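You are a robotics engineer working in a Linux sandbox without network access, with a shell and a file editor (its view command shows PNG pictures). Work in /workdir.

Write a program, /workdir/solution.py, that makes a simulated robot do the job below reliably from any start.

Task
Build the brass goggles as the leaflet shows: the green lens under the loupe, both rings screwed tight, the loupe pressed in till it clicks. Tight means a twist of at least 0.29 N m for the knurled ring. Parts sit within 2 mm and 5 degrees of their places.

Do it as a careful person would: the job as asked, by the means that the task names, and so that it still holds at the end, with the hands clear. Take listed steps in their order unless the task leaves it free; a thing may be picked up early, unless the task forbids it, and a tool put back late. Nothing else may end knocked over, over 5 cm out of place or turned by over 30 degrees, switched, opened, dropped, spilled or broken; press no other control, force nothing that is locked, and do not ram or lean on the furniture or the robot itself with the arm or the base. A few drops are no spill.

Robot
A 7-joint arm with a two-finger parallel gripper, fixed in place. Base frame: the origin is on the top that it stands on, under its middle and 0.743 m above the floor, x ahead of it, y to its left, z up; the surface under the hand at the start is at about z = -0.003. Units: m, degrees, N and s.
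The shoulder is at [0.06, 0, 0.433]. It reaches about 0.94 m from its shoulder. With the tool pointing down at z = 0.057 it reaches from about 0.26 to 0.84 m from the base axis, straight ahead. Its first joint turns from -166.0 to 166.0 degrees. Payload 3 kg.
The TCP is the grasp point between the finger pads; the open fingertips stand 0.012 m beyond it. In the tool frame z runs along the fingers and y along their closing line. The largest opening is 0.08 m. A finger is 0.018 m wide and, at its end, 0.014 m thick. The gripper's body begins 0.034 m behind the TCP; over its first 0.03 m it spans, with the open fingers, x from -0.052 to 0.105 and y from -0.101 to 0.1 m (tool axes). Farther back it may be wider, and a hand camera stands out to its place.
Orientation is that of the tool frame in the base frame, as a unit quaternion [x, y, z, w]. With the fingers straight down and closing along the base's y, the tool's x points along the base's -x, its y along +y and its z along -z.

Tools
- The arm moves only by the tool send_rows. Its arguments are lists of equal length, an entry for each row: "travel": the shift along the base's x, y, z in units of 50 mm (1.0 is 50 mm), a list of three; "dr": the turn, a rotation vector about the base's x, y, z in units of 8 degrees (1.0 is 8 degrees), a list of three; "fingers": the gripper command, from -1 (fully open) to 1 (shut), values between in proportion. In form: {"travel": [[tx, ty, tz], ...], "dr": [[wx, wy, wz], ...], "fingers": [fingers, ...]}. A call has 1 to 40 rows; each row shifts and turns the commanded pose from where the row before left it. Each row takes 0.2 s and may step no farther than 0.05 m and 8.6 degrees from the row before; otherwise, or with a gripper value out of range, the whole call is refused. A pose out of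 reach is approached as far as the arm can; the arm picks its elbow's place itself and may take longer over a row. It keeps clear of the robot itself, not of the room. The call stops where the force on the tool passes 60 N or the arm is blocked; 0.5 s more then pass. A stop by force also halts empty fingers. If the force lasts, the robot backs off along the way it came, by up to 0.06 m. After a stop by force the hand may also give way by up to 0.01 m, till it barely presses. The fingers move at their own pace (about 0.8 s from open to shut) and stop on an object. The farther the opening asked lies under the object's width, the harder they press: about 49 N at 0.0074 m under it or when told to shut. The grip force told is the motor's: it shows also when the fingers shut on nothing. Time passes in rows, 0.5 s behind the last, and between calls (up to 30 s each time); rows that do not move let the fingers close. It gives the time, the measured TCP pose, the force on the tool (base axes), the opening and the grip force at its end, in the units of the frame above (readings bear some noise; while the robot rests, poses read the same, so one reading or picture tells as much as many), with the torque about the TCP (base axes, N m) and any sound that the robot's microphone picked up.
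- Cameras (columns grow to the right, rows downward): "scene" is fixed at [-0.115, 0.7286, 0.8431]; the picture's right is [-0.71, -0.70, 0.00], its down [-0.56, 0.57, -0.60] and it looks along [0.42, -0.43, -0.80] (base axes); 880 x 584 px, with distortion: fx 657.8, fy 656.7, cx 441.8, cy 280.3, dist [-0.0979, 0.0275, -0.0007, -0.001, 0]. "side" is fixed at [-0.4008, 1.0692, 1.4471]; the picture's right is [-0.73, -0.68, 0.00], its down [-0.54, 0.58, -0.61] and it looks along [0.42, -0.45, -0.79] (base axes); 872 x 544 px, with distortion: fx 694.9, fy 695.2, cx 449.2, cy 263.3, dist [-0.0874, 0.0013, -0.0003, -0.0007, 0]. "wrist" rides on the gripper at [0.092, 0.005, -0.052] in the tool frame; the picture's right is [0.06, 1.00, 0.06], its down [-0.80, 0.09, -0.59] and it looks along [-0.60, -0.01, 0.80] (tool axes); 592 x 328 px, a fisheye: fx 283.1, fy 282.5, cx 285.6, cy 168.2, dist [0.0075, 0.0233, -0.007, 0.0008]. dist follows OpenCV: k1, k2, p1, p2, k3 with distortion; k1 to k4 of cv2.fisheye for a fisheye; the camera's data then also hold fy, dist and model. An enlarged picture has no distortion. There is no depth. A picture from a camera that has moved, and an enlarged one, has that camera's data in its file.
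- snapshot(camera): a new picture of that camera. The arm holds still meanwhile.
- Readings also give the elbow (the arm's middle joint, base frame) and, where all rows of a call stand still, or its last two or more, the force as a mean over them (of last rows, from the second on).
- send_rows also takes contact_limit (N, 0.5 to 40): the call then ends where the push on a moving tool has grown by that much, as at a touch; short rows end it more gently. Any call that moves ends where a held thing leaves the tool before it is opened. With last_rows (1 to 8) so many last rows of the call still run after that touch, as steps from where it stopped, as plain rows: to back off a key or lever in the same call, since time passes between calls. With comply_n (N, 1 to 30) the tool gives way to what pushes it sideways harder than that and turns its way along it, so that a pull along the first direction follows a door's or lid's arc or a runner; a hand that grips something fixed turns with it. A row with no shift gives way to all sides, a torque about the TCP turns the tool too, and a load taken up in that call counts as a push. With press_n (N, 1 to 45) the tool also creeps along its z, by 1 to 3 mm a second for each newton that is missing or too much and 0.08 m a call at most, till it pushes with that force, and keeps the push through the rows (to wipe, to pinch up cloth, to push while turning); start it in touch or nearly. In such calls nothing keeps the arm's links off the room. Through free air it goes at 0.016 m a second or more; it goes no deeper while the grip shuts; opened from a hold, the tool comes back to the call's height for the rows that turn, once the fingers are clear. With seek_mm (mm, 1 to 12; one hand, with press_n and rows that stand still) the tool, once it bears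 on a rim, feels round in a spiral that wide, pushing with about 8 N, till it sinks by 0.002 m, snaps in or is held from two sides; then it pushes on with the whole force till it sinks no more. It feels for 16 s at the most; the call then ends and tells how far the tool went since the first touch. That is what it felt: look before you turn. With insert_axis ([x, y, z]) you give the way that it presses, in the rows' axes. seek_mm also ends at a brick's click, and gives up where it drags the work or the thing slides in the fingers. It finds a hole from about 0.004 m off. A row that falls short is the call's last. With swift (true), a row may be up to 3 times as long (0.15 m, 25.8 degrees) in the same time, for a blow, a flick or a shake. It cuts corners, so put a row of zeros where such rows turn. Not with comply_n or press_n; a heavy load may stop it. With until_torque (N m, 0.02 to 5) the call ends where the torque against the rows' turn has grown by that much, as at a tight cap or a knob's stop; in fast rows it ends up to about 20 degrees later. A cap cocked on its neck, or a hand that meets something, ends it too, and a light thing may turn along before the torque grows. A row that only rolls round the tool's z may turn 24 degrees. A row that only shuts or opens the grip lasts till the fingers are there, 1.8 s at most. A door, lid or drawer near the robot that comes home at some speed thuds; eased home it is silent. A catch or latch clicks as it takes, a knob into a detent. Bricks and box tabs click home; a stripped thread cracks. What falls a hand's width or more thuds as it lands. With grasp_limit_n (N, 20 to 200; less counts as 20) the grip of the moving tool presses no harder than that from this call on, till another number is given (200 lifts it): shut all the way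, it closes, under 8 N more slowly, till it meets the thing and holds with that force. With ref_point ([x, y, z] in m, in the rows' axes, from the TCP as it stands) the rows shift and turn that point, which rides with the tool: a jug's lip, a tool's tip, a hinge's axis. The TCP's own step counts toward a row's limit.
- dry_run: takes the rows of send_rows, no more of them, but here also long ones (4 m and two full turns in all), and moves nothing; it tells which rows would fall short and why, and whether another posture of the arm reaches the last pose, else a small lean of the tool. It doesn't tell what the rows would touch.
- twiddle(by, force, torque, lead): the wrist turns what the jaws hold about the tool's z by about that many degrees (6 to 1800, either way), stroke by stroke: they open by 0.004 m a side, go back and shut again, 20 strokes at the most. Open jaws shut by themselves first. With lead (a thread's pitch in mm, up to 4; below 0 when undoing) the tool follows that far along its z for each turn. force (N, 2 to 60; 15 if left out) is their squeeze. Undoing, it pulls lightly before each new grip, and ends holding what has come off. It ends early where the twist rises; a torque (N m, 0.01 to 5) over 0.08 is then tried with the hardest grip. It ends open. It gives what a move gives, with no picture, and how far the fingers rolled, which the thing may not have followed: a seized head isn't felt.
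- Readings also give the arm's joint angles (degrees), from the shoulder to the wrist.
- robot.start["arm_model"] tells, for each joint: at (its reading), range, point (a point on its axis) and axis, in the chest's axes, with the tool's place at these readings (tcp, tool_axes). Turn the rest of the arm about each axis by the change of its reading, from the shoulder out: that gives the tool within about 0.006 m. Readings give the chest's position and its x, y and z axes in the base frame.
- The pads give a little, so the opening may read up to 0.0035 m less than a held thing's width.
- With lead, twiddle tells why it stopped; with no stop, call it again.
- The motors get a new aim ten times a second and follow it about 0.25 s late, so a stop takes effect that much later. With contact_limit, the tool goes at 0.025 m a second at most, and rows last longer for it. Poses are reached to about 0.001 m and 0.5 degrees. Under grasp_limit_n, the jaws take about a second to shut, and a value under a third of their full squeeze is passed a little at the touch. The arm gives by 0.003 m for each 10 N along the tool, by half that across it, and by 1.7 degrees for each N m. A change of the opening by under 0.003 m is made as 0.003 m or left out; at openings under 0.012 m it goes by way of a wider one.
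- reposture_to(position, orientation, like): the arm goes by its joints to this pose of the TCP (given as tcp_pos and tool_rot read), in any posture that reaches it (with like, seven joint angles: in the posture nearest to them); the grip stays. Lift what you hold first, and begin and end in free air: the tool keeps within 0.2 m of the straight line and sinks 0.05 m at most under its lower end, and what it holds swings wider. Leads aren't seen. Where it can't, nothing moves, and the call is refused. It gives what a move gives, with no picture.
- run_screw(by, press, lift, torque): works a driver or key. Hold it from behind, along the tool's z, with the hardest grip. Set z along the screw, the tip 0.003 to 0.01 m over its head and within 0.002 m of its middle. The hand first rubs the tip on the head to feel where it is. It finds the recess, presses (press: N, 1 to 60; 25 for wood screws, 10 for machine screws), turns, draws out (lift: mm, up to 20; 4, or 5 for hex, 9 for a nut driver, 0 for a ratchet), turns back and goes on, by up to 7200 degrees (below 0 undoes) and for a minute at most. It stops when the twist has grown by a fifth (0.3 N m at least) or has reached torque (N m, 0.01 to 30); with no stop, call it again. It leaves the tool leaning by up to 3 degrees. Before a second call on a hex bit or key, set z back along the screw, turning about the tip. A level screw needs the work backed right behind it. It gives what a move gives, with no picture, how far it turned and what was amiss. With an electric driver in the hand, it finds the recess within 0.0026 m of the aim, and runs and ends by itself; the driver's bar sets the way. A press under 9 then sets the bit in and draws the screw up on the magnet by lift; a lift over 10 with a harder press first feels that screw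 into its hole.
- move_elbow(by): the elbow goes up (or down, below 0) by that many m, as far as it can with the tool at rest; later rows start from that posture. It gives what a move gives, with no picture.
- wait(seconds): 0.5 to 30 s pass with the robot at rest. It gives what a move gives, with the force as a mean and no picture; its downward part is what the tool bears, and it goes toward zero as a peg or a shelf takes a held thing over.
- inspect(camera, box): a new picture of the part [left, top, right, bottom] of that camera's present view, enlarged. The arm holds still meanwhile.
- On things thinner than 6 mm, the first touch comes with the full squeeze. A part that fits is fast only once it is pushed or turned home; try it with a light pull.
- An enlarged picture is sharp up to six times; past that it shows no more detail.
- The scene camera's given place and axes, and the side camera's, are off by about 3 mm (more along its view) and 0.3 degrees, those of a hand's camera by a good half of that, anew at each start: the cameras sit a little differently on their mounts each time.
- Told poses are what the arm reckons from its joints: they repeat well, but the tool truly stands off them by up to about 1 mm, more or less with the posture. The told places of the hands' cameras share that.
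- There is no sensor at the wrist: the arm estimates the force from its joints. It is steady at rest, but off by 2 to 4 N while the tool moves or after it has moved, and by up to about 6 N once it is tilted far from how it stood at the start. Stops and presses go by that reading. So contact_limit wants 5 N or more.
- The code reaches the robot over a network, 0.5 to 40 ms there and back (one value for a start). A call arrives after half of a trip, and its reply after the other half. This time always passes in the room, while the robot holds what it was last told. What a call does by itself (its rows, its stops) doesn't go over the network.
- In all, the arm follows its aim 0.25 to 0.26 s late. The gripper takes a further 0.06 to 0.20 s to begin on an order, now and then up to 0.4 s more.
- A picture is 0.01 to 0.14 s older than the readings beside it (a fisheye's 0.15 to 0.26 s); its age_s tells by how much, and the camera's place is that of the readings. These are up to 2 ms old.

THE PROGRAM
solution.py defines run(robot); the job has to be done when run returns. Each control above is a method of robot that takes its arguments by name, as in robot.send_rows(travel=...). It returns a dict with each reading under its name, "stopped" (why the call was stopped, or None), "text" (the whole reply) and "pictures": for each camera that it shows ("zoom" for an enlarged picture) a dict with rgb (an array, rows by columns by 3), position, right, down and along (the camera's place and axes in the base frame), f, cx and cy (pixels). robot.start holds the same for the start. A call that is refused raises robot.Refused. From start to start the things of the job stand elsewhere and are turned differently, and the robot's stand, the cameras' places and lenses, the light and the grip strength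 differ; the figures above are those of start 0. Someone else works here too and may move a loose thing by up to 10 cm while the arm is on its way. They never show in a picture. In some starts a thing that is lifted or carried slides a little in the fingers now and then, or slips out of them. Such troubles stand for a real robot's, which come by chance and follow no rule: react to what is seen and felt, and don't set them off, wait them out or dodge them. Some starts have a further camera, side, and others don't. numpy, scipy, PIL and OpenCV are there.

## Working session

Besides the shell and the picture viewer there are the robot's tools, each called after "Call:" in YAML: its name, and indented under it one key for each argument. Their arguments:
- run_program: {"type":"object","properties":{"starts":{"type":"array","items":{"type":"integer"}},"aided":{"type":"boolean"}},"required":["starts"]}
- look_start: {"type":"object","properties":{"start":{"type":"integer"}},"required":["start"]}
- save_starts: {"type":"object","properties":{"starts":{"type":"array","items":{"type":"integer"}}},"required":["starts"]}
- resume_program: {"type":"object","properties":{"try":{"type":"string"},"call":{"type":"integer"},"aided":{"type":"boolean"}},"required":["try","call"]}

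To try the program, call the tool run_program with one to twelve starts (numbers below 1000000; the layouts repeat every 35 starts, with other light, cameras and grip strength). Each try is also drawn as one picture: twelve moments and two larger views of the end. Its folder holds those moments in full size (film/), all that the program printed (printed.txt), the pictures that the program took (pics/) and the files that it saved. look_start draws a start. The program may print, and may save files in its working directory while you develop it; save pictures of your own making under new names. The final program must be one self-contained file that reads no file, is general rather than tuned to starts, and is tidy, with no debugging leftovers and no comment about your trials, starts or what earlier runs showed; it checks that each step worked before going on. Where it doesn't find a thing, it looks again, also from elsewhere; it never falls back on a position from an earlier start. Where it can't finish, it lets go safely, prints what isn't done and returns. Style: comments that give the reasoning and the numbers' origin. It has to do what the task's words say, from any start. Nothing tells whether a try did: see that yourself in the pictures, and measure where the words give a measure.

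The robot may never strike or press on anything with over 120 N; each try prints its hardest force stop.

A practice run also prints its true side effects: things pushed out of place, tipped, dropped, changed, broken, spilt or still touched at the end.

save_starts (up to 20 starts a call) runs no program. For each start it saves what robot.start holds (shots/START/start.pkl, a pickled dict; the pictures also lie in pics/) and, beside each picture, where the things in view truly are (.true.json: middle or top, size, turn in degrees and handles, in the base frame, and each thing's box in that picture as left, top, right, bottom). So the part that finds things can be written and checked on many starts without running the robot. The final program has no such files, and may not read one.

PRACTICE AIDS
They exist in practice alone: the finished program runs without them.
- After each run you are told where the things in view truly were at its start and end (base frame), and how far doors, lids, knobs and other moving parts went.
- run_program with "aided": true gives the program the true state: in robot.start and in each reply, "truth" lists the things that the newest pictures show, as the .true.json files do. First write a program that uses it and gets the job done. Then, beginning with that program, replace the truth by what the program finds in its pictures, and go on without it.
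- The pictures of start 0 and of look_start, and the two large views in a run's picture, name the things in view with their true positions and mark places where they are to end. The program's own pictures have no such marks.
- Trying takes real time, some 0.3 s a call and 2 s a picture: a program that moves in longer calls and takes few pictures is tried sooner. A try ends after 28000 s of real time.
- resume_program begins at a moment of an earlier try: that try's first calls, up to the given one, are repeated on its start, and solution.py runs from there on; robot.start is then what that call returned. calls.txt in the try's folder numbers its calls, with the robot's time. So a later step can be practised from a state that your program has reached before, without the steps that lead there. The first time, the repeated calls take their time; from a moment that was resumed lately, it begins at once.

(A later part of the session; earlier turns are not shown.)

```bash
cd /workdir && sed -n 1,330p src/p7_job.py
```

```text
# ---------------------------------------------------------------------------------------
# Grips
# ---------------------------------------------------------------------------------------

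# How far over a round part's foot the fingertips take it; half of a lens sinks into its cup.
TIP_HEIGHT = {RED_LENS: 8.9, GREEN_LENS: 8.9, GUARD: 2, RING: 4}


class Pinch:
    """Two opposite sides of a part for the pads to close on, in the part's own frame and mm:
    their distance, the point midway, the possible closing lines, and points of each side."""

    def __init__(self, across, centre, lines, sides):
        self.across, self.centre, self.lines = across, centre, lines
        self.sides = np.array(sides)[..., :3]

    def width(self, thing):
        return self.across * thing.scale


def wall(shape):
    """The pinch across a round part, or across the loupe's knob."""
    low, high, radius = shape.solids[0].figures[:3]
    return Pinch(2 * radius, (low + high) / 2 * Z, circle(1, 0, 24)[:, :3],
                 [segment(low * Z, high * Z, 12)])


# The loupe's lens is in the way of a finger that leans over its knob. From the knob's back to
# the far rim of the lens, though, it can be taken at any lean; and its lens, which stands on
# edge when it lies, can nearly always be reached by its two faces. On its head it offers its peg.
SPAN = Pinch(49.6, (18.9, 0, 42), turn(np.outer(np.add.outer((0, 180), (-12, 0, 12)), Z))[:, :3, 0],
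             [segment((0, 0, 39.2), (0, 0, 48), 8), segment((31.1, 0, 39.6), (31.1, 0, 44.6), 8)])
FACES = Pinch(5, (31.1, 0, 42.1), np.array([Z, -Z]), [circle(11.9, 42.1, 24, (31.1, 0))])
PEG = Pinch(5.9, (0, 0, 5), unit(corners(1, 0)), [segment(Z, PEG_LENGTH * Z, 8)])


def lowest_tips(lean):
    """How near the bench the fingertips' middle may come, in mm: a leaning tip's corner dips."""
    return 1.5 + 9 * np.abs(np.sin(np.radians(lean)))


def round_grips(thing):
    """Tool poses that take an upright round part by its wall, and their costs. In a tight
    place the pads' very edges will do."""
    heading, lean, higher, aside = grid(np.arange(0, 360, 7.5), np.arange(-32, 33, 8), (0, 2.5),
                                        (0, -10, 10))
    height = np.maximum(TIP_HEIGHT[thing.shape] * thing.size, lowest_tips(lean)) + higher
    tips = np.outer(height, Z) + aside[:, None] * turn(np.outer(heading, Z))[:, :3, 0]
    goals = thing.pose @ pose(tips * MM) @ pointing_down(heading, lean) @ pose(-TIP * Z)
    return goals, np.abs(lean) / 6 + higher + np.abs(aside) / 2


def way_in(grips, width):
    """From where the hand goes in to each grip, and the openings that its fingers pass."""
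    return -0.065 * grips[:, :3, 2], (width + 3.5 * MM, width + 9 * MM)


def lowest(tools, parts):
    """How low some balls on the tool come at each of its poses."""
    return (tools[..., 2, :3] @ parts[:, :3].T + tools[..., 2, 3:] - parts[:, 3]).min(-1)


def rests(held, tilt):
    """The two poses over the origin in which the hand can lay a part down at some tilt."""
    if held.shape is LOUPE:
        spins = (-LOUPE_ROLL, LOUPE_ROLL)
    else:
        spins = (-90, 90) - bearing(held.pose[1, :3])       # the closing line lies level
    places = turn(-tilt * Y) @ turn(np.outer(spins, Z)) @ pose(-held.shape.middle * held.scale * Z)
    return np.array([pose(-held.at(place).points()[:, 2].min() * Z) @ place for place in places])


def turning_grips(pilot, thing, pinch, tilt, height=0.0):
    """Grips by which a part, however it lies, can be set down with its axis at some tilt,
    `height` over the bench. For each direction of the fingers the grip with room that has the
    part deepest between the pads is kept; the shallower that is, the more it costs."""
    fingers = np.vstack([finger_balls(pinch.width(thing) + more * MM) for more in (3.5, 9)])
    fingers = fingers[fingers[:, 2] > -15 * MM] + (0, 0, 0, 1.2 * MM)
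    parts = np.vstack([fingers, pilot.hand + (0, 0, 0, 6 * MM)])
    lines = pinch.lines @ thing.pose[:3, :3].T
    offsets = np.column_stack(grid(np.arange(-12, 13), 0, np.arange(-3, 18, 0.6))) * MM
    grips, costs = [thing.pose], [np.inf]
    for line, lean in itertools.product(lines[np.abs(lines[:, 2]) < 0.45], range(-64, 65, 4)):
        level = unit(np.cross(Z, line))
        centred = (pose(thing.point(*pinch.centre), np.c_[level, line, np.cross(level, line)])
                   @ turn(lean * Y))
        held = thing.at(inverse(centred) @ thing.pose)
        x, _, z = np.moveaxis(carried(held.pose, pinch.sides * held.scale)
                              + offsets[:, None, None], -1, 0) / MM
        hold = (np.minimum(9 - np.abs(x), 9 - np.abs(z - 3)) / 5).clip(0, 1).mean(2).min(1)
        tools = centred @ pose(-offsets)
        laid = (rests(held, tilt) @ inverse(held.pose))[:, None] @ pose(-offsets)
        fits = ((hold > 0.1) & (lowest(laid, parts).max(0) > -height)
                & (lowest(tools, parts) > pilot.room.level))
        fits[fits] = pilot.tool_gap(tools[fits], fingers) > 0
        if fits.any():
            grips.append(tools[(fits * hold).argmax()])
            costs.append(1.5 / (fits * hold).max())
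    return np.array(grips), np.array(costs)


# ---------------------------------------------------------------------------------------
# The job
# ---------------------------------------------------------------------------------------

HOVER = 0.022   # how far over the first touch a part is checked, with its seat still in sight

# What goes on each cup, from the bottom up.
STACKS = [("frame", "green lens", "first guard", "first ring"),
          ("frame", "red lens", "second guard", "second ring")]

# Where a round part's foot comes to lie in the frame, how far over that it may first touch, and
# how near it must be before it is let go (mm). A ring comes to lie on the start of its thread,
# near which it is never lifted again, for it would take the frame along. Three turns of 1.5 mm
# pitch then draw it down.
SEAT = {RED_LENS: (LEDGE, 8, 3), GREEN_LENS: (LEDGE, 8, 3), GUARD: (CUP_TOP, 8, 3),
        RING: (37.2, 12, 6)}
TIGHT_FOOT = 32.5
STAND_SEAT = STAND_SOCKET_TOP - PEG_LENGTH

# In N m. Tight is 0.29; a reading scatters by 0.1, and the wrist's friction adds up to 0.25.
SNUG_TWIST, TIGHT_TWIST, AMPLE_TWIST = 0.22, 0.36, 0.55


class Builder:
    """The steps of the job. Each begins from where things are, so it can be tried again."""

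    def __init__(self, robot):
        self.arm, self.things = Arm(robot), {}
        camera = Camera(robot.snapshot(camera="wrist")["pictures"]["wrist"], self.arm.tool)
        self.pilot = Pilot(self.arm, camera, self.things)
        self.scout = Scout(self.arm, camera, self.pilot)
        self.taken = None       # the held part's name, its width, and where the tool took it
        self.twists = {stack[-1]: 0 for stack in STACKS}    # what each ring last stood up to

    def pick(self, name, pinch, goals, costs):
        """Takes a part by the best of the grips, after a last look that it is still there."""
        arm, thing = self.arm, self.things[name]
        width = pinch.width(thing)
        backs, openings = way_in(goals, width)
        index = self.pilot.reach(goals, costs, backs, openings)
        view = self.scout.zoom(thing.middle, 0.045)
        if not self.scout.measure(name, [view], thing, freedom(3, 1, 1, thing.shape is LOUPE)):
            self.scout.lose(name, thing)
            raise Setback(f"the {name} is no longer where it was")
        seen = self.things[name]
        if seen.shifted(thing):
            raise Setback(f"the {name} has shifted")
        goal = pose(seen.middle - thing.middle) @ goals[index]
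        arm.jaws(max(openings))
        if (not arm.line(pose(backs[index] / 8) @ goal, contact_limit=TOUCH)
                or arm.feel(goal) > 2.5 * MM):
            self.scout.lose(name, seen)
            raise Setback(f"the fingers met something on their way to the {name}")
        arm.jaws(0, grasp_limit_n=200 if thing.shape is LOUPE else 35)
        if abs(arm.opening - width) > 2.5 * MM:
            self.scout.lose(name, seen)
            raise Setback(f"the fingers missed the {name}")
        self.taken = name, width, goal
        self.pilot.held = seen.at(inverse(goal) @ self.things.pop(name).pose)
        # A part that is not lying may sit in something, so it is drawn out along its axis.
        arm.shift(0.04 * (seen.pose[:3, 2] if seen.tilt < 45 else Z), speed=0.04)
        self.measure_held()

    def take(self, name, pinch, grips_for):
        """Picks a part; one that lies so that no grip has room is first laid out better."""
        for _ in range(4):
            with contextlib.suppress(NoRoom):
                return self.pick(name, pinch, *grips_for(self.scout.where(name)))
            self.lay_out(name)
        raise Setback(f"the {name} does not come to lie right")

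    def lay_out(self, name):
        """Moves a part to a clear spot, and turns it as near upright as the hand can. That is
        by a quarter turn at most, so one that is upside down goes by way of its edge."""
        thing = self.scout.where(name)
        if thing.shape is LOUPE:
            # From its head it only has to be leant well over, and then settles on its side.
            ways = [(pinch, 90) for pinch in (FACES, SPAN, wall(LOUPE))]
            ways += [(PEG, tilt) for tilt in (120, 135, HEADSTAND_TILT)]
        else:
            ways = [(wall(thing.shape), tilt) for tilt in (0, 90, 97, 180)]
        for pinch, tilt in ways:
            with contextlib.suppress(NoRoom):
                self.pick(name, pinch, *turning_grips(self.pilot, thing, pinch, tilt))
            if self.pilot.held:
                return self.put_down(tilt)
        return self.drag(name)

    def drag(self, name):
        """Slides a part that is too hemmed in for a proper grip toward the open bench. Any bit
        of it between the fingertips will do for that, so the hand may stand as it fits."""
        arm, pilot, thing, opening = self.arm, self.pilot, self.things[name], 0.025
        bits = carried(thing.pose, thing.shape.core * thing.scale)
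        spots = np.unique((bits * (1, 1, 0) / 0.007).round(), axis=0) * 0.007
        spot, heading, lean = grid(range(len(spots)), np.arange(0, 360, 15), (-30, -15, 0, 15, 30))
        tips = spots[spot] + np.outer(thing.points()[:, 2].min() + lowest_tips(lean) * MM, Z)
        goals = pose(tips) @ pointing_down(heading, lean) @ pose(-TIP * Z)
        costs = np.abs(lean) / 10 + (length(tips - thing.middle) / 0.015) ** 2
        goal = goals[pilot.reach(goals, costs, 0.065 * Z, [opening])]
        arm.jaws(opening)
        if arm.feel(goal) < 4 * MM:
            arm.jaws(0, grasp_limit_n=20)
            self.scout.lose(name, thing)        # it is no obstacle to itself
            load = np.c_[carried(inverse(goal), bits), np.zeros(len(bits))]
            parts = np.vstack([pilot.hand, finger_balls(opening), load])
            # Straight ways in 24 directions, each as far as it stays free.
            ways = np.multiply.outer(np.arange(0.02, 0.16, 0.01), circle(1, 0, 24)[:, :3])
            blocked = np.cumsum([pilot.tool_gap(pose(shifts) @ goal, parts, -1) < 0
                                 for shifts in ways], 0).ravel()
            ways = ways.reshape(-1, 3)
            arm.shift(ways[np.argmin(self.scout.crowding(thing.middle + ways) + 100 * blocked)],
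                      contact_limit=TOUCH)
            self.things[name] = thing.at(arm.tool @ inverse(goal) @ thing.pose)
            arm.jaws(opening)
        self.let_go()
        self.scout.look_again(name)

    def put_down(self, tilt):
        """Lays the held part on a clear spot; on its side, so that its next grip has room."""
        pilot, held = self.pilot, self.pilot.held
        spots, costs = self.scout.clear_spots()
        way, spot, heading = grid((0, 1), range(len(spots)), np.arange(0, 360, 20))
        places = pose(spots[spot]) @ turn(np.outer(heading, Z))
        # A little chance keeps a part from being laid down in the same awkward way twice.
        costs = costs[spot] + 2 * RANDOM.random(len(spot))
        pinch, height = (SPAN, STAND_SEAT) if held.shape is LOUPE else (wall(held.shape), 0)
        for side, rest in enumerate(rests(held, 90)) if tilt else ():
            grips, holds = turning_grips(pilot, held.at(places[0] @ rest), pinch, 0,
                                         height * held.scale)
            grips = places[way == side] @ inverse(places[0]) @ grips[holds.argmin()]
            later = pilot.weigh(grips, holds.min(), *way_in(grips, pinch.width(held)))[0]
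            costs[way == side] += later.clip(0, 40)
        # The loupe's far end would jar on the bench like a lever, so it is let go just above.
        places = pose(3 * MM * (held.shape is LOUPE) * Z) @ places
        self.lower(None, places @ rests(held, tilt)[way], costs, 2 * MM, 5 * MM)
        self.let_go()
        self.scout.look_again(self.taken[0])

    def measure_held(self):
        """Sees how the part lies in the fingers now; it may have slid."""
        held = self.pilot.held
        guess, loupe = held.at(self.arm.tool @ held.pose), held.shape is LOUPE
        view = self.scout.zoom(guess.middle, 0.055 if loupe else 0.04)
        if visible_edges(view, guess, ())[0].sum() < 70:
            return      # the fingers hide it, so that a fit would be worse than none
        for spread in (freedom(2, 2, 4, 4 * loupe), freedom(4, 4, 10, 10 * loupe)):
            share, seen = fit([view], guess, spread, tries=16)
            if share > FOUND:
                self.pilot.held = seen.at(inverse(view.tool) @ seen.pose)
                return
        raise Setback(f"the {self.taken[0]} is not in the fingers as it was taken")

    def lower(self, base, seats, costs, depth, allowance):
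        """Lowers the held part into the best of the seats. It may touch `depth` above the seat
        and must get within `allowance` of it. The part and the thing that it goes onto, its
        base, are measured from one pose of the arm, so that the arm's own errors cancel."""
        arm, pilot, scout = self.arm, self.pilot, self.scout
        sure = base == "frame"      # the rings may hide the frame, but its jig keeps it in place
        for _ in range(6):
            planned = seats @ inverse(pilot.held.pose)
            index = pilot.reach(planned, costs, (depth + HOVER) * Z)
            if base:
                before, point = self.things[base], seats[index, :3, 3]
                view = scout.zoom(point, 0.05)
                seen = scout.measure(base, [view], before, freedom(1.5, 0.5, 0, 0.5))
                if self.things[base].shifted(before):       # one view is too little to trust that
                    seen, self.things[base] = False, before
                doubt = not (seen or sure)
                if doubt and scout.look_again(base).shifted(before):
                    raise Setback(f"the {base} has shifted")
                seats = pose(self.things[base].point(*before.local(point)) - point) @ seats
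                if doubt:
                    sure = True
                    continue
            self.measure_held()
            goal = seats[index] @ inverse(pilot.held.pose)
            if (length((goal - planned[index])[:3, 3]) > 4 * MM
                    or length(turn_between(goal, planned[index])) > 4):
                continue
            if arm.line(pose((depth + 3 * MM) * Z) @ goal, contact_limit=TOUCH):
                if pilot.held.shape is RING:
                    # A thread takes with a jerk, which can throw the other lens out of its cup.
                    # The lightest grip softens it, and so does making up for the wrist's lag.
                    arm.jaws(0, grasp_limit_n=20)
                    goal[:3, :3] = (arm.aim @ inverse(arm.tool) @ goal)[:3, :3]
                if arm.feel(pose(-MM * Z) @ goal) > allowance + MM and base:
                    arm.wiggle()
                if (arm.tool - goal)[2, 3] < allowance:
                    return
            arm.line(pose((depth + HOVER) * Z) @ goal, 0.03)
        raise Setback(f"the {self.taken[0]} does not go into its seat")

    def let_go(self):
        """Opens a little, rises clear, and only then opens wide."""
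        arm, held = self.arm, self.pilot.held
        if held:
            self.things[self.taken[0]], self.pilot.held = held.at(arm.tool @ held.pose), None
        arm.jaws(max(arm.asked, arm.opening + 10 * MM * (arm.asked == 0)))
        if arm.tool[2, 3] < 0.1:
            arm.shift(0.05 * Z)
        arm.jaws(FULL_OPENING)

    def lies_at(self, name, seat, within):
        """Whether a part, as last seen, stands upright at a point of the frame (in its mm)."""
        thing = self.scout.where(name)
        off = self.things["frame"].local(thing.pose[:3, 3]) - seat
        return max(length(off[:2]), abs(off[2])) < within and thing.tilt < 3.5

    def view_seat(self, seat, count):
        """Close views of a point of the frame. They also tell how the frame lies now, for it
        has a little play in its jig."""
        frame = self.things["frame"]
        views = self.scout.close_views(frame.point(*seat) + 0.012 * Z, 0.055, count)
        self.scout.measure("frame", views, frame, freedom(1, 0.4, 0, 1))
        return views

    def check(self, name, seat, within):
        """Looks whether a part that was let go sits in its seat; in doubt, from more sides."""
        for count in (2, 4):
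            views = self.view_seat(seat, count)
            found = self.scout.measure(name, views, self.things[name],
                                       freedom(1.5, 1.5, 3, 2 * (name == "loupe")))
            if found and self.lies_at(name, seat, within):
                return
        if not found:
            self.scout.lose(name, self.things[name])
        raise Setback(f"the {name} does not sit right")
```

Call:
resume_program:
  try: "083_start411"
  call: 513

```text
start 411: the program ran to its end; ended at 893 s after 0 calls; force stops 0; side effects: the hand isn't clear of gg loupe; picture: runs/092_start411/film.png
truly, at the start (base frame, m): red lens middle [0.18, 0.697, -0.001], turned 110.0 degrees; lens guard middle [0.39, -0.011, -0.003], turned 19.0 degrees; green lens middle [0.168, 0.303, -0.001], turned -64.0 degrees; lens guard middle [0.233, 0.059, -0.003], turned 117.0 degrees; knurled ring middle [0.38, 0.238, 0.001], turned 126.0 degrees; knurled ring middle [0.384, 0.423, 0.001], turned -152.0 degrees; clip-on loupe middle [0.282, 0.084, 0.002], turned -119.0 degrees; goggle frame middle [0.28, 0.367, 0.016], turned -87.0 degrees
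truly, at the end (base frame, m): red lens middle [0.275, 0.404, 0.029], turned 92.0 degrees; lens guard middle [0.275, 0.404, 0.034], turned 151.0 degrees; green lens middle [0.278, 0.329, 0.029], turned -2.0 degrees; lens guard middle [0.278, 0.329, 0.034], turned -149.0 degrees; knurled ring middle [0.275, 0.404, 0.033], turned -71.0 degrees; knurled ring middle [0.279, 0.329, 0.033], turned -11.0 degrees; clip-on loupe middle [0.364, 0.066, 0.03], turned 3.0 degrees; rivet box middle [0.355, -0.149, 0.017], turned -7.0 degrees; goggle frame middle [0.28, 0.367, 0.016], turned -88.0 degrees; gold filament spool middle [0.605, -0.137, 0.025], turned -129.0 degrees; leaflet middle [0.575, 0.384, 0.128], turned -87.0 degrees
[0.3737, 0.0826, 0.0643] [1.5, -0.1, 1.9] [0.05, -0.02, 0.28] 0.0213 None None
```

Call:
resume_program:
  try: "083_start411"
  call: 515

```text
start 411: the program ran to its end; ended at 896 s after 0 calls; force stops 0; side effects: gg loupe is still touched; picture: runs/093_start411/film.png
truly, at the start (base frame, m): red lens middle [0.18, 0.697, -0.001], turned 110.0 degrees; lens guard middle [0.39, -0.011, -0.003], turned 19.0 degrees; green lens middle [0.168, 0.303, -0.001], turned -64.0 degrees; lens guard middle [0.233, 0.059, -0.003], turned 117.0 degrees; knurled ring middle [0.38, 0.238, 0.001], turned 126.0 degrees; knurled ring middle [0.384, 0.423, 0.001], turned -152.0 degrees; clip-on loupe middle [0.282, 0.084, 0.002], turned -119.0 degrees; goggle frame middle [0.28, 0.367, 0.016], turned -87.0 degrees
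truly, at the end (base frame, m): red lens middle [0.275, 0.404, 0.029], turned 92.0 degrees; lens guard middle [0.275, 0.404, 0.034], turned 151.0 degrees; green lens middle [0.278, 0.329, 0.029], turned -2.0 degrees; lens guard middle [0.278, 0.329, 0.034], turned -149.0 degrees; knurled ring middle [0.275, 0.404, 0.033], turned -71.0 degrees; knurled ring middle [0.279, 0.329, 0.033], turned -11.0 degrees; clip-on loupe middle [0.364, 0.066, 0.03], turned 4.0 degrees; rivet box middle [0.355, -0.149, 0.017], turned -7.0 degrees; goggle frame middle [0.28, 0.367, 0.016], turned -88.0 degrees; gold filament spool middle [0.605, -0.137, 0.025], turned -129.0 degrees; leaflet middle [0.575, 0.384, 0.128], turned -87.0 degrees
[0.3739, 0.0836, 0.0568] [0.7, 1.8, 2.2] [0.18, 0.07, 0.12] 0.0118 None None
```

```bash
cd /workdir && sed -n 330,589p src/p7_job.py; ls runs/083_start411/pics | tail -14
```

```text
        raise Setback(f"the {name} does not sit right")

    def survey(self):
        self.arm.jaws(FULL_OPENING)
        self.arm.shift(max(0.37 - self.arm.tool[2, 3], 0) * Z, speed=0.15)
        self.scout.take_stock()

    def uncover(self, name):
        """Takes away what lies on a part: the loupe to its stand, and the later parts of its
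        own stack to a clear spot."""
        way_up = self.things[name].points() + np.linspace(0, 0.03, 7)[:, None, None] * Z
        over = [key for key, thing in self.things.items() if thing.distance(way_up).min() < 3 * MM]
        if "loupe" in over:
            self.stand_loupe()
        stack = STACKS[name in STACKS[1]]
        for later in stack[:stack.index(name):-1]:
            if later in over:
                self.lay_out(later)

    def make_room(self):
        """Moves out any part that the hand could hardly get at once the cups are built up."""
        frame, things = self.things["frame"], self.things
        rings = {cup: Thing(RING, pose(frame.point(*cup, CUP_TOP)), frame.size) for cup in CUPS}
        for name in STACKS[0][1:] + STACKS[1][1:]:
            thing = self.scout.where(name)
            if frame.distance(thing.middle) < 0.1:
                pinch, (grips, costs) = wall(thing.shape), round_grips(thing)
                things.update(rings)
                later = self.pilot.weigh(grips, costs, *way_in(grips, pinch.width(thing)))[0]
                for cup in CUPS:
                    del things[cup]
                if np.isfinite(later).sum() < 10:
                    self.uncover(name)
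                    with contextlib.suppress(NoRoom):
                        self.pick(name, pinch, grips, costs)
                    if self.pilot.held:
                        self.put_down(0)

    def mount(self, name, cup, within=1.5):
        """Sets a lens, a guard or a ring on one of the cups, unless it sits there already."""
        shape, base = SHAPES[name], STACKS[cup][STACKS[cup].index(name) - 1]
        foot, depth, allowance = SEAT[shape]
        seat = np.r_[CUPS[cup], foot]
        if self.lies_at(name, seat, within):
            return
        # The part beneath may have come off again; a few mm are only the frame's play in its jig.
        if base != "frame":
            self.mount(base, cup, 8)
        self.uncover(name)
        self.take(name, wall(shape), round_grips)
        # A part has to pass over the one beneath it, which has a little play on its cup.
        frame = self.things["frame"]
        point = frame.point(*seat)
        if base != "frame":
            point[:2] = self.things[base].middle[:2]
        # A guard's spokes go along the strap, as on the leaflet. Leaning fingers would meet the
        # cup before a lens is right down, so they may let it slide the last bit.
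        spin, short = grid(np.arange(0, 360, 60 if shape is GUARD else 10), (0, 1.5, 3, 4.5))
        seats = pose(point + np.outer(short, Z) * MM, frame.pose[:3, :3]) @ turn(np.outer(spin, Z))
        self.lower(base, seats, 2 * short, depth * frame.scale, allowance * MM)
        self.let_go()
        self.check(name, seat, 1.5)

    def tighten(self, opening, enough):
        """Turns the ring on in small steps with the hardest grip; its seat stiffens by only
        0.05 N m a degree. Tells the twist reached, over what the wrist reads when it turns
        nothing; only the mean of three steps counts, or one less twice its scatter."""
        arm = self.arm
        idle = np.mean([arm.roll(1) for _ in range(5)])
        arm.jaws(0, grasp_limit_n=200)
        twists, reached = [0, 0], 0
        while reached < enough and len(twists) < 16:
            twists.append(arm.roll(2) - idle)
            reached = max(reached, np.mean(twists[-3:]), twists[-1] - 0.2)
        arm.jaws(opening)
        return reached

    def screw_down(self, name, first, stroke, opening):
        """Turns a ring clockwise, stroke by stroke from the first pose, and tells whether it
        got tight. A light grip runs it down, so that it cannot be driven hard into its seat."""
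        arm, rolled, snug = self.arm, 0, self.twists[name] > SNUG_TWIST
        while rolled < 5 * 360:
            arm.line(first)
            if snug:
                # Where the pads slide short of an ample twist, two tight turns are the proof.
                enough = TIGHT_TWIST if self.twists[name] >= TIGHT_TWIST else AMPLE_TWIST
                self.twists[name] = self.tighten(opening, enough)
                if self.twists[name] >= enough:
                    return True
                snug = self.twists[name] > SNUG_TWIST
            else:
                arm.jaws(0, grasp_limit_n=20)
                if abs(arm.opening - wall(RING).width(self.things[name])) > 2.5 * MM:
                    return False
                free = arm.line(first @ turn(stroke * Z), until_torque=0.35)
                snug = not free or arm.torque[2] > SNUG_TWIST or rolled > 3 * 360
                arm.jaws(opening)
            rolled += max(length(turn_between(first, arm.tool)), 10)
        return False

    def screw_on(self, name, cup):
        """Sets a ring on its thread, runs it down, and draws it tight."""
        arm, pilot, tight = self.arm, self.pilot, np.r_[CUPS[cup], TIGHT_FOOT]
        if not self.lies_at(name, tight + 2 * Z, 4.2):          # not on its thread yet
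            self.mount(name, cup)
        frame, ring = self.things["frame"], self.things[name]
        # The gap between the rings is 24 mm, so the 14 mm fingers may open only a little.
        opening = wall(RING).width(ring) + 5 * MM
        # At this height the pads bear on the ring all its way down.
        centre = frame.point(*CUPS[cup], TIGHT_FOOT + TIP_HEIGHT[RING]) + TIP * Z
        goals = pose(centre) @ pointing_down(np.arange(0, 360, 10), 0)
        room = pilot.roll_room(goals, pilot.weigh(goals, 0, 0.04 * Z, [opening])[1])
        costs = np.where(room > 10, 500 / (room + 1), np.inf)      # about the strokes needed
        index = pilot.reach(goals, costs, 0.04 * Z, [opening])
        arm.jaws(opening + 2 * MM)
        if not arm.line(goals[index], 0.02, contact_limit=TOUCH):
            self.scout.lose(name, ring)
            raise Setback(f"the fingers met something on their way to the {name}")
        arm.jaws(opening)
        first = goals[index] @ turn(-room[index] * Z)
        done = self.screw_down(name, first, 2 * room[index], opening)
        self.let_go()
        self.things[name] = ring.at(pose(frame.point(*tight)))
        self.check(name, tight, 1.5)
        if not done:
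            raise Setback(f"the {name} is not tight")

    def try_rings(self):
        """Makes sure that neither ring has worked loose, before the loupe bars the way."""
        for cup, stack in enumerate(STACKS):
            with contextlib.suppress(NoRoom):
                self.screw_on(stack[-1], cup)

    def plugging_grips(self, pinch, seats, easy_lean):
        """Grips on the loupe, costed also by how well it can then be plugged into one of the
        seats: with room for the arm, with little lean, and not seen end-on by the camera."""
        loupe, pilot = self.things["loupe"], self.pilot
        grips, costs = turning_grips(pilot, loupe, pinch, 0, seats[0, 2, 3] - pilot.room.level)
        axes = loupe.pose[:3, 2] @ grips[:, :3, :3]
        costs += ((angle_between(axes, -Z) / easy_lean) ** 2
                  + 8 * (axes @ unit(self.scout.camera.mount[:3, 3])) ** 4)
        return grips, np.min([pilot.weigh(seat @ inverse(loupe.pose) @ grips, costs, 0.033 * Z,
                                          [pinch.width(loupe) + more for more in (0, 0.01)])[0]
                              for seat in seats], 0)

    def stand_loupe(self):
        """The loupe lies on its side, but must be held from above to go into the frame; its
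        stand holds it upright while the hand changes its grip."""
        if self.scout.where("loupe").tilt < 25:
            return
        stand = self.scout.where("stand")
        seats = (stand.pose @ pose(STAND_SEAT * stand.scale * Z)
                 @ turn(np.outer((45, 135, 225, 315), Z)))      # the square peg fits four ways
        self.take("loupe", SPAN, lambda _: self.plugging_grips(SPAN, seats, 45))
        self.lower("stand", seats, 0, PEG_LENGTH * stand.scale, 4 * MM)
        self.let_go()
        if self.scout.look_again("loupe").tilt > 25:
            raise Setback("the loupe does not stand in its stand")

    def press(self, most):
        """Pushes down in steps of 5 N until something clicks, giving way to any push sideways:
        the arm yields by 0.3 mm a newton along the tool and by half that across it."""
        arm = self.arm
        first, floor = arm.force * (1, 1, 0), arm.tool[2, 3] - 7 * MM
        for _ in range(16):
            if arm.clicked or arm.force[2] > most or arm.tool[2, 3] < floor:
                break
            arm.shift((arm.force - first) * (0.1, 0.1, 0) * MM - 1.5 * MM * Z)
        arm.line(arm.tool)

    def fit_loupe(self):
        """Plugs the loupe into the frame, with its lens over the green one."""
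        arm, scale = self.arm, self.things["frame"].scale
        seat = np.r_[SOCKET_AT, SOCKET_TOP - PEG_LENGTH]
        if not self.lies_at("loupe", seat, 4):
            self.stand_loupe()
            self.view_seat(seat, 3)
            seats = self.things["frame"].pose @ pose(seat * scale) @ turn([225 * Z])
            self.pick("loupe", wall(LOUPE), *self.plugging_grips(wall(LOUPE), seats, 8))
            arm.clicked = False
            self.lower("frame", seats, 0, PEG_LENGTH * scale, 5 * MM)
            self.press(25)                      # more would slide the knob through the pads
            self.let_go()
        if not arm.clicked:
            top = self.things["loupe"].point(0, 0, LOUPE_LENGTH)
            goals = pose(top + (TIP + 4 * MM) * Z) @ pointing_down(np.arange(0, 360, 15), 0)
            arm.jaws(0)
            goal = goals[self.pilot.reach(goals, 0, 0.02 * Z)]
            arm.line(pose(-8 * MM * Z) @ goal, 0.01, contact_limit=TOUCH)
            self.press(48)                      # push fits take up to 42 N; the arm stops at 60
            self.let_go()
        self.check("loupe", seat, 1.2)
        if not arm.clicked:
            raise Setback("the loupe has not clicked")

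    def put_back(self):
        """Lowers the held part to where it came from, or failing that where it is. One that
        came off the frame would only be in the way there again, and goes to a clear spot."""
        arm, pilot, origin = self.arm, self.pilot, self.taken[2]
        if pilot.held.shape in ROUND and self.things["frame"].distance(origin[:3, 3]) < 0.03:
            with contextlib.suppress(NoRoom):
                self.put_down(0)
        if pilot.held:
            with contextlib.suppress(NoRoom):
                pilot.reach((pose(0.03 * Z) @ origin)[None], 0)
            arm.shift((origin - arm.aim)[2, 3] * Z, speed=0.015, contact_limit=TOUCH)

    def recover(self):
        """Frees the hand after a setback."""
        arm, pilot = self.arm, self.pilot
        arm.rest()
        if pilot.held and arm.opening > self.taken[1] - 3 * MM:
            with contextlib.suppress(Setback):
                self.put_back()
        if pilot.held:
            self.scout.lose(self.taken[0], pilot.held.at(arm.tool @ pilot.held.pose))
            pilot.held = None
        with contextlib.suppress(Setback):
            self.let_go()

    def withdraw(self):
        next(self.scout.viewpoints(self.things["frame"].middle, 0.3, 1))

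    def steps(self):
        """The leaflet's steps in order, each as (title, method, its arguments)."""
        return [("find the kit", self.survey),
                ("make room round the frame", self.make_room),
                ("set the green lens in its cup", self.mount, "green lens", 0),
                ("set the red lens in its cup", self.mount, "red lens", 1),
                ("put a guard over the green lens", self.mount, "first guard", 0),
                ("put a guard over the red lens", self.mount, "second guard", 1),
                ("screw a ring over the green lens", self.screw_on, "first ring", 0),
                ("screw a ring over the red lens", self.screw_on, "second ring", 1),
                ("stand the loupe up", self.stand_loupe),
                ("try both rings again", self.try_rings),
                ("click the loupe in", self.fit_loupe),
                ("take the hand away", self.withdraw)]

    def build(self):
        """Takes the steps one by one; a step that keeps failing ends the job."""
        steps = self.steps()
        for index, (_, step, *arguments) in enumerate(steps):
            reasons = []
            while len(reasons) < 10 and max(map(reasons.count, reasons), default=0) < 4:
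                self.pilot.whim = 2 * len(reasons)
                try:
                    step(*arguments)
                    break
                except Exception as setback:    # whatever it was, the hand must come free safely
                    reasons.append(str(setback))
                    self.recover()
            else:
                print(f"Stopped because {reasons[-1]}. Not done:",
                      "; ".join(title for title, *_ in steps[index:]))
                return
        print("The goggles are built.")


def run(robot):
    Builder(robot).build()
552_zoom.json
552_zoom.png
557_zoom.json
557_zoom.png
564_zoom.json
564_zoom.png
570_zoom.json
570_zoom.png
572_zoom.json
572_zoom.png
585_zoom.json
585_zoom.png
588_zoom.json
588_zoom.png
```

```bash
cd /workdir && cat > solution.py <<'E'
def run(robot):
    r=robot.start; print(r['tcp_pos'],r['force'],r['wrist_torque'],r['gripper_width'],r.get('heard'),r['stopped']); print(r['text'][:900])
E
```

```text
(no output)
```

Call:
resume_program:
  try: "083_start411"
  call: 520

```text
start 411: the program ran to its end; ended at 901 s after 0 calls; force stops 2, the hardest at 78 N; side effects: gg loupe is still touched; picture: runs/094_start411/film.png
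truly, at the start (base frame, m): red lens middle [0.18, 0.697, -0.001], turned 110.0 degrees; lens guard middle [0.39, -0.011, -0.003], turned 19.0 degrees; green lens middle [0.168, 0.303, -0.001], turned -64.0 degrees; lens guard middle [0.233, 0.059, -0.003], turned 117.0 degrees; knurled ring middle [0.38, 0.238, 0.001], turned 126.0 degrees; knurled ring middle [0.384, 0.423, 0.001], turned -152.0 degrees; clip-on loupe middle [0.282, 0.084, 0.002], turned -119.0 degrees; goggle frame middle [0.28, 0.367, 0.016], turned -87.0 degrees
truly, at the end (base frame, m): red lens middle [0.275, 0.404, 0.029], turned 92.0 degrees; lens guard middle [0.275, 0.404, 0.034], turned 151.0 degrees; green lens middle [0.278, 0.329, 0.029], turned -2.0 degrees; lens guard middle [0.278, 0.329, 0.034], turned -149.0 degrees; knurled ring middle [0.275, 0.404, 0.033], turned -71.0 degrees; knurled ring middle [0.279, 0.329, 0.033], turned -11.0 degrees; clip-on loupe middle [0.349, 0.199, 0.086], turned -39.0 degrees; goggle frame middle [0.28, 0.367, 0.016], turned -88.0 degrees; leaflet middle [0.575, 0.384, 0.128], turned -87.0 degrees; rivet box middle [0.355, -0.149, 0.017], turned -7.0 degrees; gold filament spool middle [0.605, -0.137, 0.025], turned -129.0 degrees
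[0.3703, 0.2042, 0.1103] [2.9, -0.4, 0.4] [0.25, 0.22, 0.19] 0.0118 None None
time_s: 901.1
tcp_pos: [0.3703, 0.2042, 0.1103]
tool_rot: [-0.382, 0.923, 0.013, 0.044]
force: [2.9, -0.4, 0.4]
wrist_torque: [0.25, 0.22, 0.19]
gripper_width: 0.0118
finger_force: 63.7
joint angles: [9.8, 24.6, 8.6, 150.5, -78.4, 1.7, 50.9]
elbow: [0.261, 0.047, 0.6859]
chest position: [0.0002, -0.0002, 0.4329]
chest axes: [[1.0, 0.0001, 0.0], [-0.0001, 1.0, 0.0], [0.0, 0.0, 1.0]]
stops so far: 2, the hardest at 78 N
```

Call:
resume_program:
  try: "083_start411"
  call: 519

```text
start 411: the program ran to its end; ended at 899 s after 0 calls; force stops 2, the hardest at 78 N; side effects: gg loupe is still touched; picture: runs/095_start411/film.png
truly, at the start (base frame, m): red lens middle [0.18, 0.697, -0.001], turned 110.0 degrees; lens guard middle [0.39, -0.011, -0.003], turned 19.0 degrees; green lens middle [0.168, 0.303, -0.001], turned -64.0 degrees; lens guard middle [0.233, 0.059, -0.003], turned 117.0 degrees; knurled ring middle [0.38, 0.238, 0.001], turned 126.0 degrees; knurled ring middle [0.384, 0.423, 0.001], turned -152.0 degrees; clip-on loupe middle [0.282, 0.084, 0.002], turned -119.0 degrees; goggle frame middle [0.28, 0.367, 0.016], turned -87.0 degrees
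truly, at the end (base frame, m): red lens middle [0.275, 0.404, 0.029], turned 92.0 degrees; lens guard middle [0.275, 0.404, 0.034], turned 151.0 degrees; green lens middle [0.278, 0.329, 0.029], turned -2.0 degrees; lens guard middle [0.278, 0.329, 0.034], turned -149.0 degrees; knurled ring middle [0.275, 0.404, 0.033], turned -71.0 degrees; knurled ring middle [0.279, 0.329, 0.033], turned -11.0 degrees; clip-on loupe middle [0.366, 0.062, 0.086], turned 8.0 degrees; rivet box middle [0.355, -0.149, 0.017], turned -7.0 degrees; goggle frame middle [0.28, 0.367, 0.016], turned -88.0 degrees; gold filament spool middle [0.605, -0.137, 0.025], turned -129.0 degrees; leaflet middle [0.575, 0.384, 0.128], turned -87.0 degrees
[0.3747, 0.083, 0.1104] [1.3, -0.4, -0.8] [0.07, -0.03, 0.36] 0.0118 None None
time_s: 899.4
tcp_pos: [0.3747, 0.083, 0.1104]
tool_rot: [0.724, -0.688, 0.0, -0.052]
force: [1.3, -0.4, -0.8]
wrist_torque: [0.07, -0.03, 0.36]
gripper_width: 0.0118
finger_force: 63.7
joint angles: [-6.6, 24.4, 3.1, 150.9, -105.9, -3.5, 9.4]
elbow: [0.265, -0.019, 0.6869]
chest position: [0.0002, -0.0002, 0.4329]
chest axes: [[1.0, 0.0, 0.0], [0.0, 1.0, 0.0], [0.0, 0.0, 1.0]]
stops so far: 2, the hardest at 78 N
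```

Call:
resume_program:
  try: "083_start411"
  call: 517

```text
start 411: the program ran to its end; ended at 898 s after 0 calls; force stops 2, the hardest at 78 N; side effects: gg loupe is still touched; picture: runs/096_start411/film.png
truly, at the start (base frame, m): red lens middle [0.18, 0.697, -0.001], turned 110.0 degrees; lens guard middle [0.39, -0.011, -0.003], turned 19.0 degrees; green lens middle [0.168, 0.303, -0.001], turned -64.0 degrees; lens guard middle [0.233, 0.059, -0.003], turned 117.0 degrees; knurled ring middle [0.38, 0.238, 0.001], turned 126.0 degrees; knurled ring middle [0.384, 0.423, 0.001], turned -152.0 degrees; clip-on loupe middle [0.282, 0.084, 0.002], turned -119.0 degrees; goggle frame middle [0.28, 0.367, 0.016], turned -87.0 degrees
truly, at the end (base frame, m): red lens middle [0.275, 0.404, 0.029], turned 92.0 degrees; lens guard middle [0.275, 0.404, 0.034], turned 151.0 degrees; green lens middle [0.278, 0.329, 0.029], turned -2.0 degrees; lens guard middle [0.278, 0.329, 0.034], turned -149.0 degrees; knurled ring middle [0.275, 0.404, 0.033], turned -71.0 degrees; knurled ring middle [0.279, 0.329, 0.033], turned -11.0 degrees; clip-on loupe middle [0.367, 0.062, 0.041], turned 8.0 degrees; rivet box middle [0.355, -0.149, 0.017], turned -7.0 degrees; goggle frame middle [0.28, 0.367, 0.016], turned -88.0 degrees; gold filament spool middle [0.605, -0.137, 0.025], turned -129.0 degrees; leaflet middle [0.575, 0.384, 0.128], turned -87.0 degrees
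[0.3752, 0.0822, 0.0656] [1.3, -0.2, -0.3] [-0.05, 0.01, 0.05] 0.012 None the force on the tool passed its limit at 60 N (the readings are from after the stop); the commanded pose is now the measured one
time_s: 898.0
tcp_pos: [0.3752, 0.0822, 0.0656]
tool_rot: [0.723, -0.689, 0.002, -0.054]
force: [1.3, -0.2, -0.3]
mean force: [0.75, -2.81, 19.45]
wrist_torque: [-0.05, 0.01, 0.05]
gripper_width: 0.012
finger_force: 63.8
joint angles: [-18.7, 35.0, 15.1, 144.5, -122.8, 4.5, 23.4]
elbow: [0.3009, -0.0591, 0.6458]
chest position: [0.0002, -0.0002, 0.4329]
chest axes: [[1.0, 0.0, 0.0], [0.0, 1.0, 0.0001], [0.0, -0.0001, 1.0]]
stops so far: 2, the hardest at 78 N
stopped: the force on the tool passed its limit at 60 N (the readings are from after the stop); the commanded pose is now the measured one
```

Call:
resume_program:
  try: "083_start411"
  call: 516

```text
start 411: the program ran to its end; ended at 897 s after 0 calls; force stops 1, the hardest at 78 N; side effects: gg loupe is still touched; gg loupe does not stay where it was left; picture: runs/097_start411/film.png
truly, at the start (base frame, m): red lens middle [0.18, 0.697, -0.001], turned 110.0 degrees; lens guard middle [0.39, -0.011, -0.003], turned 19.0 degrees; green lens middle [0.168, 0.303, -0.001], turned -64.0 degrees; lens guard middle [0.233, 0.059, -0.003], turned 117.0 degrees; knurled ring middle [0.38, 0.238, 0.001], turned 126.0 degrees; knurled ring middle [0.384, 0.423, 0.001], turned -152.0 degrees; clip-on loupe middle [0.282, 0.084, 0.002], turned -119.0 degrees; goggle frame middle [0.28, 0.367, 0.016], turned -87.0 degrees
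truly, at the end (base frame, m): red lens middle [0.275, 0.404, 0.029], turned 92.0 degrees; lens guard middle [0.275, 0.404, 0.034], turned 151.0 degrees; green lens middle [0.278, 0.329, 0.029], turned -2.0 degrees; lens guard middle [0.278, 0.329, 0.034], turned -149.0 degrees; knurled ring middle [0.275, 0.404, 0.033], turned -71.0 degrees; knurled ring middle [0.279, 0.329, 0.033], turned -11.0 degrees; clip-on loupe middle [0.366, 0.061, 0.041], turned 8.0 degrees; rivet box middle [0.355, -0.149, 0.017], turned -7.0 degrees; goggle frame middle [0.28, 0.367, 0.016], turned -88.0 degrees; gold filament spool middle [0.605, -0.137, 0.025], turned -129.0 degrees; leaflet middle [0.575, 0.384, 0.128], turned -87.0 degrees
[0.3745, 0.0816, 0.066] [0.4, -1.3, 0.1] [0.18, -0.09, 0.16] 0.0118 None stopped in row 4: the force on the tool passed its limit at 78 N (the readings are from after the stop); the commanded pose is now the measured one
time_s: 897.4
tcp_pos: [0.3745, 0.0816, 0.066]
tool_rot: [0.723, -0.688, 0.002, -0.053]
force: [0.4, -1.3, 0.1]
wrist_torque: [0.18, -0.09, 0.16]
gripper_width: 0.0118
finger_force: 63.7
joint angles: [-18.7, 34.9, 15.0, 144.6, -122.8, 4.5, 23.4]
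elbow: [0.3, -0.059, 0.6469]
joints allow a turn about the tool's z of: [150.0, -280.0]
chest position: [0.0002, -0.0003, 0.4329]
chest axes: [[1.0, 0.0, -0.0001], [0.0, 1.0, 0.0001], [0.0001, -0.0001, 1.0]]
stops so far: 1, the hardest at 78 N
stopped in row 4: the force on the tool passed its limit at 78 N (the readings are from after the stop); the commanded pose is now the measured one
```

```bash
cd /workdir && ls runs/083_start411/pics | grep png | tail -12; cat dev/z3.py; cat dev/b.sh; sed -n 130,226p src/p2_shapes.py
```

```text
520_zoom.png
539_zoom.png
543_zoom.png
546_zoom.png
549_zoom.png
552_zoom.png
557_zoom.png
564_zoom.png
570_zoom.png
572_zoom.png
585_zoom.png
588_zoom.png
# z3.py RUNDIR first last [RUNDIR first last ...] : the program's pictures between two calls -> my/m.png
import sys,glob,os,cv2,numpy as np
ims=[];A=sys.argv[1:]
for d,a,b in zip(A[::3],A[1::3],A[2::3]):
    calls=[l.split() for l in open(d+'/calls.txt')]
    pc=[c for c in calls if c[3] in('snapshot','inspect')]
    fs=sorted(glob.glob(d+'/pics/*.png'),key=lambda f:int(os.path.basename(f).split('_')[0]))[-len(pc):]
    for c,f in zip(pc,fs):
        if int(a)<=int(c[0])<=int(b):
            o=cv2.resize(cv2.imread(f),(200,200),interpolation=cv2.INTER_AREA); cv2.putText(o,'%s c%s'%(d[-3:],c[0]),(3,14),0,.5,(0,255,255),1); ims.append(o)
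    while len(ims)%8: ims.append(0*ims[0])
cv2.imwrite('my/m.png',np.vstack([np.hstack(ims[i:i+8]) for i in range(0,len(ims),8)]))
#!/bin/bash
cd /workdir; cat src/p*.py "$@" dev/dbg.py > solution.py; python3 -c "import solution"


def lens_shape():
    solids = [Tube(1, 16, 19, bore=16.4, bevel=1), Tube(0, 15.2, 16.4)]
    return Shape(8, solids, [circle(18.7, 15.3, 24), flanks(19, 2, 14, 3)])


# The round parts stand on z = 0; the two lenses differ only in colour.
RED_LENS, GREEN_LENS = lens_shape(), lens_shape()
GUARD = Shape(5.5,
              [Tube(0, 11, 22.45, bore=19.45, bevel=0.6), Tube(8.5, 11, 9, bore=6.9)],
              [circle(22.3, 10.6, 20), circle(19.45, 11, 20), flanks(22.45, 1, 10, 2)])
SPOKES = np.vstack([segment(inner[:3], outer[:3], 5, side) for side in (-0.9, 0.9)
                    for inner, outer in zip(circle(10, 10, 6), circle(18.5, 10, 6))])
RING = Shape(9.5,
             [Tube(0, 17.5, 26, bore=23.6), Tube(16.5, 19, 25.25, bore=19.75)],
             [circle(25.6, 18.5, 20), circle(19.75, 19, 20), flanks(26, 2, 16, 3)])
ROUND = (RED_LENS, GREEN_LENS, GUARD, RING)

# The loupe stands on the tip of its square peg and holds its lens out along x.
# By itself it lies on its knob and on the rim of its lens, which is rolled to either side; or
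# it stands on the same two with its peg in the air.
LOUPE_LENGTH, KNOB_RADIUS, PEG_LENGTH, LOUPE_ROLL, HEADSTAND_TILT = 57.5, 6.25, 10.5, 78, 161
LOUPE = Shape(36,
              [Tube(39.2, LOUPE_LENGTH, KNOB_RADIUS, bevel=0.8),           # knob
               Tube(12, 39.2, 2.5),                                        # stem
               Block(PEG_LENGTH, 12, (4.3, 4.3), angle=45),                # collar
               Block(0.7, PEG_LENGTH, (2.95, 2.95), angle=45),             # peg
               Block(41, 43.5, (6.5, 1.9), at=(12.3, 0)),                  # arm
               Tube(39.6, 44.6, 12.9, bore=10.9, at=(31.1, 0))],           # rim of the lens
              [flanks(KNOB_RADIUS, 40, 57, 4), flanks(2.5, 13, 39, 4), flanks(3.2, 1, 10, 2)]
              + [circle(5.6, z, 6) for z in (39.2, LOUPE_LENGTH)] + [circle(2.5, 0, 4)]
              + [circle(12.9, z, 10, at=(31.1, 0)) for z in (39.6, 44.6)])

# The frame lies in its jig, whose board is 12 thick; z = 0 is the bench, x runs along the strap.
CUPS = [(38, 0), (-38, 0)]       # the first is the one beside the loupe's socket
LEDGE, CUP_TOP, SOCKET_AT, SOCKET_TOP = 30, 38, (61.45, 23.45), 27.8
BOARD_HALF = (128, 41)
FRAME = Shape(28,
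              [Tube(17, CUP_TOP, 22.5, bore=19.3, at=cup, mouth=0.85) for cup in CUPS]
              + [Tube(17, LEDGE, 19.3, bore=16.8, at=cup) for cup in CUPS]
              + [Block(12.6, SOCKET_TOP, (6.1, 6.1), at=SOCKET_AT, hole=4)],
              [circle(radius, CUP_TOP, 16, cup) for cup in CUPS for radius in (19.8, 22.5)]
              + [rectangle(BOARD_HALF, 12, 5)]
              + [rectangle(half, SOCKET_TOP, 2, SOCKET_AT) for half in (3.4, 6.1)])
JIG = Shape(10,
            [Block(0, 12, BOARD_HALF), Block(12, 20, (48, 31)),          # board, rails,
             Block(12, 20, (124, 15)), Block(12, 25, (68, 10))],         # strap, lugs
            [rectangle(BOARD_HALF, 12, 5)])

# The loupe's stand: a plate with a square socket in its middle and a post under the lens.
STAND_HALF, STAND_SOCKET_TOP, POST_AT = (43.6, 33.7), 23.8, (-22, -22)
STAND = Shape(20,
              [Block(0, 12.2, STAND_HALF), Block(12.2, STAND_SOCKET_TOP, (7.3, 7.3), hole=4.3),
               Tube(12.2, 52.1, 6, at=POST_AT)],
              [rectangle(STAND_HALF, 12.2, 5), rectangle(7.3, STAND_SOCKET_TOP, 3),
               circle(6, 52.1, 8, POST_AT), flanks(6, 14, 50, 4, POST_AT)])

# The raised plate that the robot is bolted to, in the base frame.
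PLATE = Thing(Shape(51, [Block(0, 102, (173, 175))], [rectangle((173, 175), 102, 5)]),
              pose((-0.027, 0.044, 0)), 1)

# A finger's black pad about its own middle, which lies PAD_HALF beyond half the opening.
FULL_OPENING, TIP, PAD_HALF = 0.08, 12 * MM, 4.72
PAD = Shape(0, [Block(-5.6, 9.6, (8.85, PAD_HALF))], [rectangle((8.85, PAD_HALF), -5.6, 4)])


def balls(radius, xs, ys, zs):
    """Rows of (x, y, z, radius) on a lattice."""
    return np.column_stack(grid(xs, ys, zs, [radius])) * MM


def finger_balls(opening):
    """Balls that fill both fingers, in the tool frame: 18 wide and 14 thick along the pad,
    flaring to 21 by 27 at the root."""
    ys = opening / 2 / MM + np.linspace(0, 14, 5)
    layers = [balls(0, np.linspace(-9, 9, 5), np.r_[ys, -ys], [12])]
    for z in np.linspace(9, -34, 10):
        flare = np.clip((-5 - z) / 25, 0, 1)
        ys = opening / 2 / MM + np.linspace(3, 11 + 13 * flare, 3)
        layers.append(balls(3, np.linspace(-1, 1, 3) * (6 + 1.5 * flare), np.r_[ys, -ys], [z]))
    return np.vstack(layers)


def hand_balls(camera):
    """Balls that fill the rest of the hand, given the camera's place in the tool frame."""
    x, y, z = camera / MM
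    return np.vstack(
        [balls(8, [-11, 0, 11], np.linspace(-94, 94, 21), [-42]),       # body
         balls(23, [0], np.linspace(-80, 80, 11), [-64]),
         balls(30, [0], np.linspace(-75, 75, 9), [-92]),
         balls(8, [-45, -34], [-9, 9], [-56, -68, -80]),                # box on its back
         balls(19, [x - 1], [y - 7, y + 7], [z - 11]),                  # camera
         balls(27, [0], [-62, 62], [-130]),                             # handle and cable
         balls(50, [0], [0], np.linspace(-130, -280, 7))]               # wrist
        + [balls(9, [x - back], [y], [z - 12 - 0.45 * back]) for back in (24, 36, 48)])  # stalk
```

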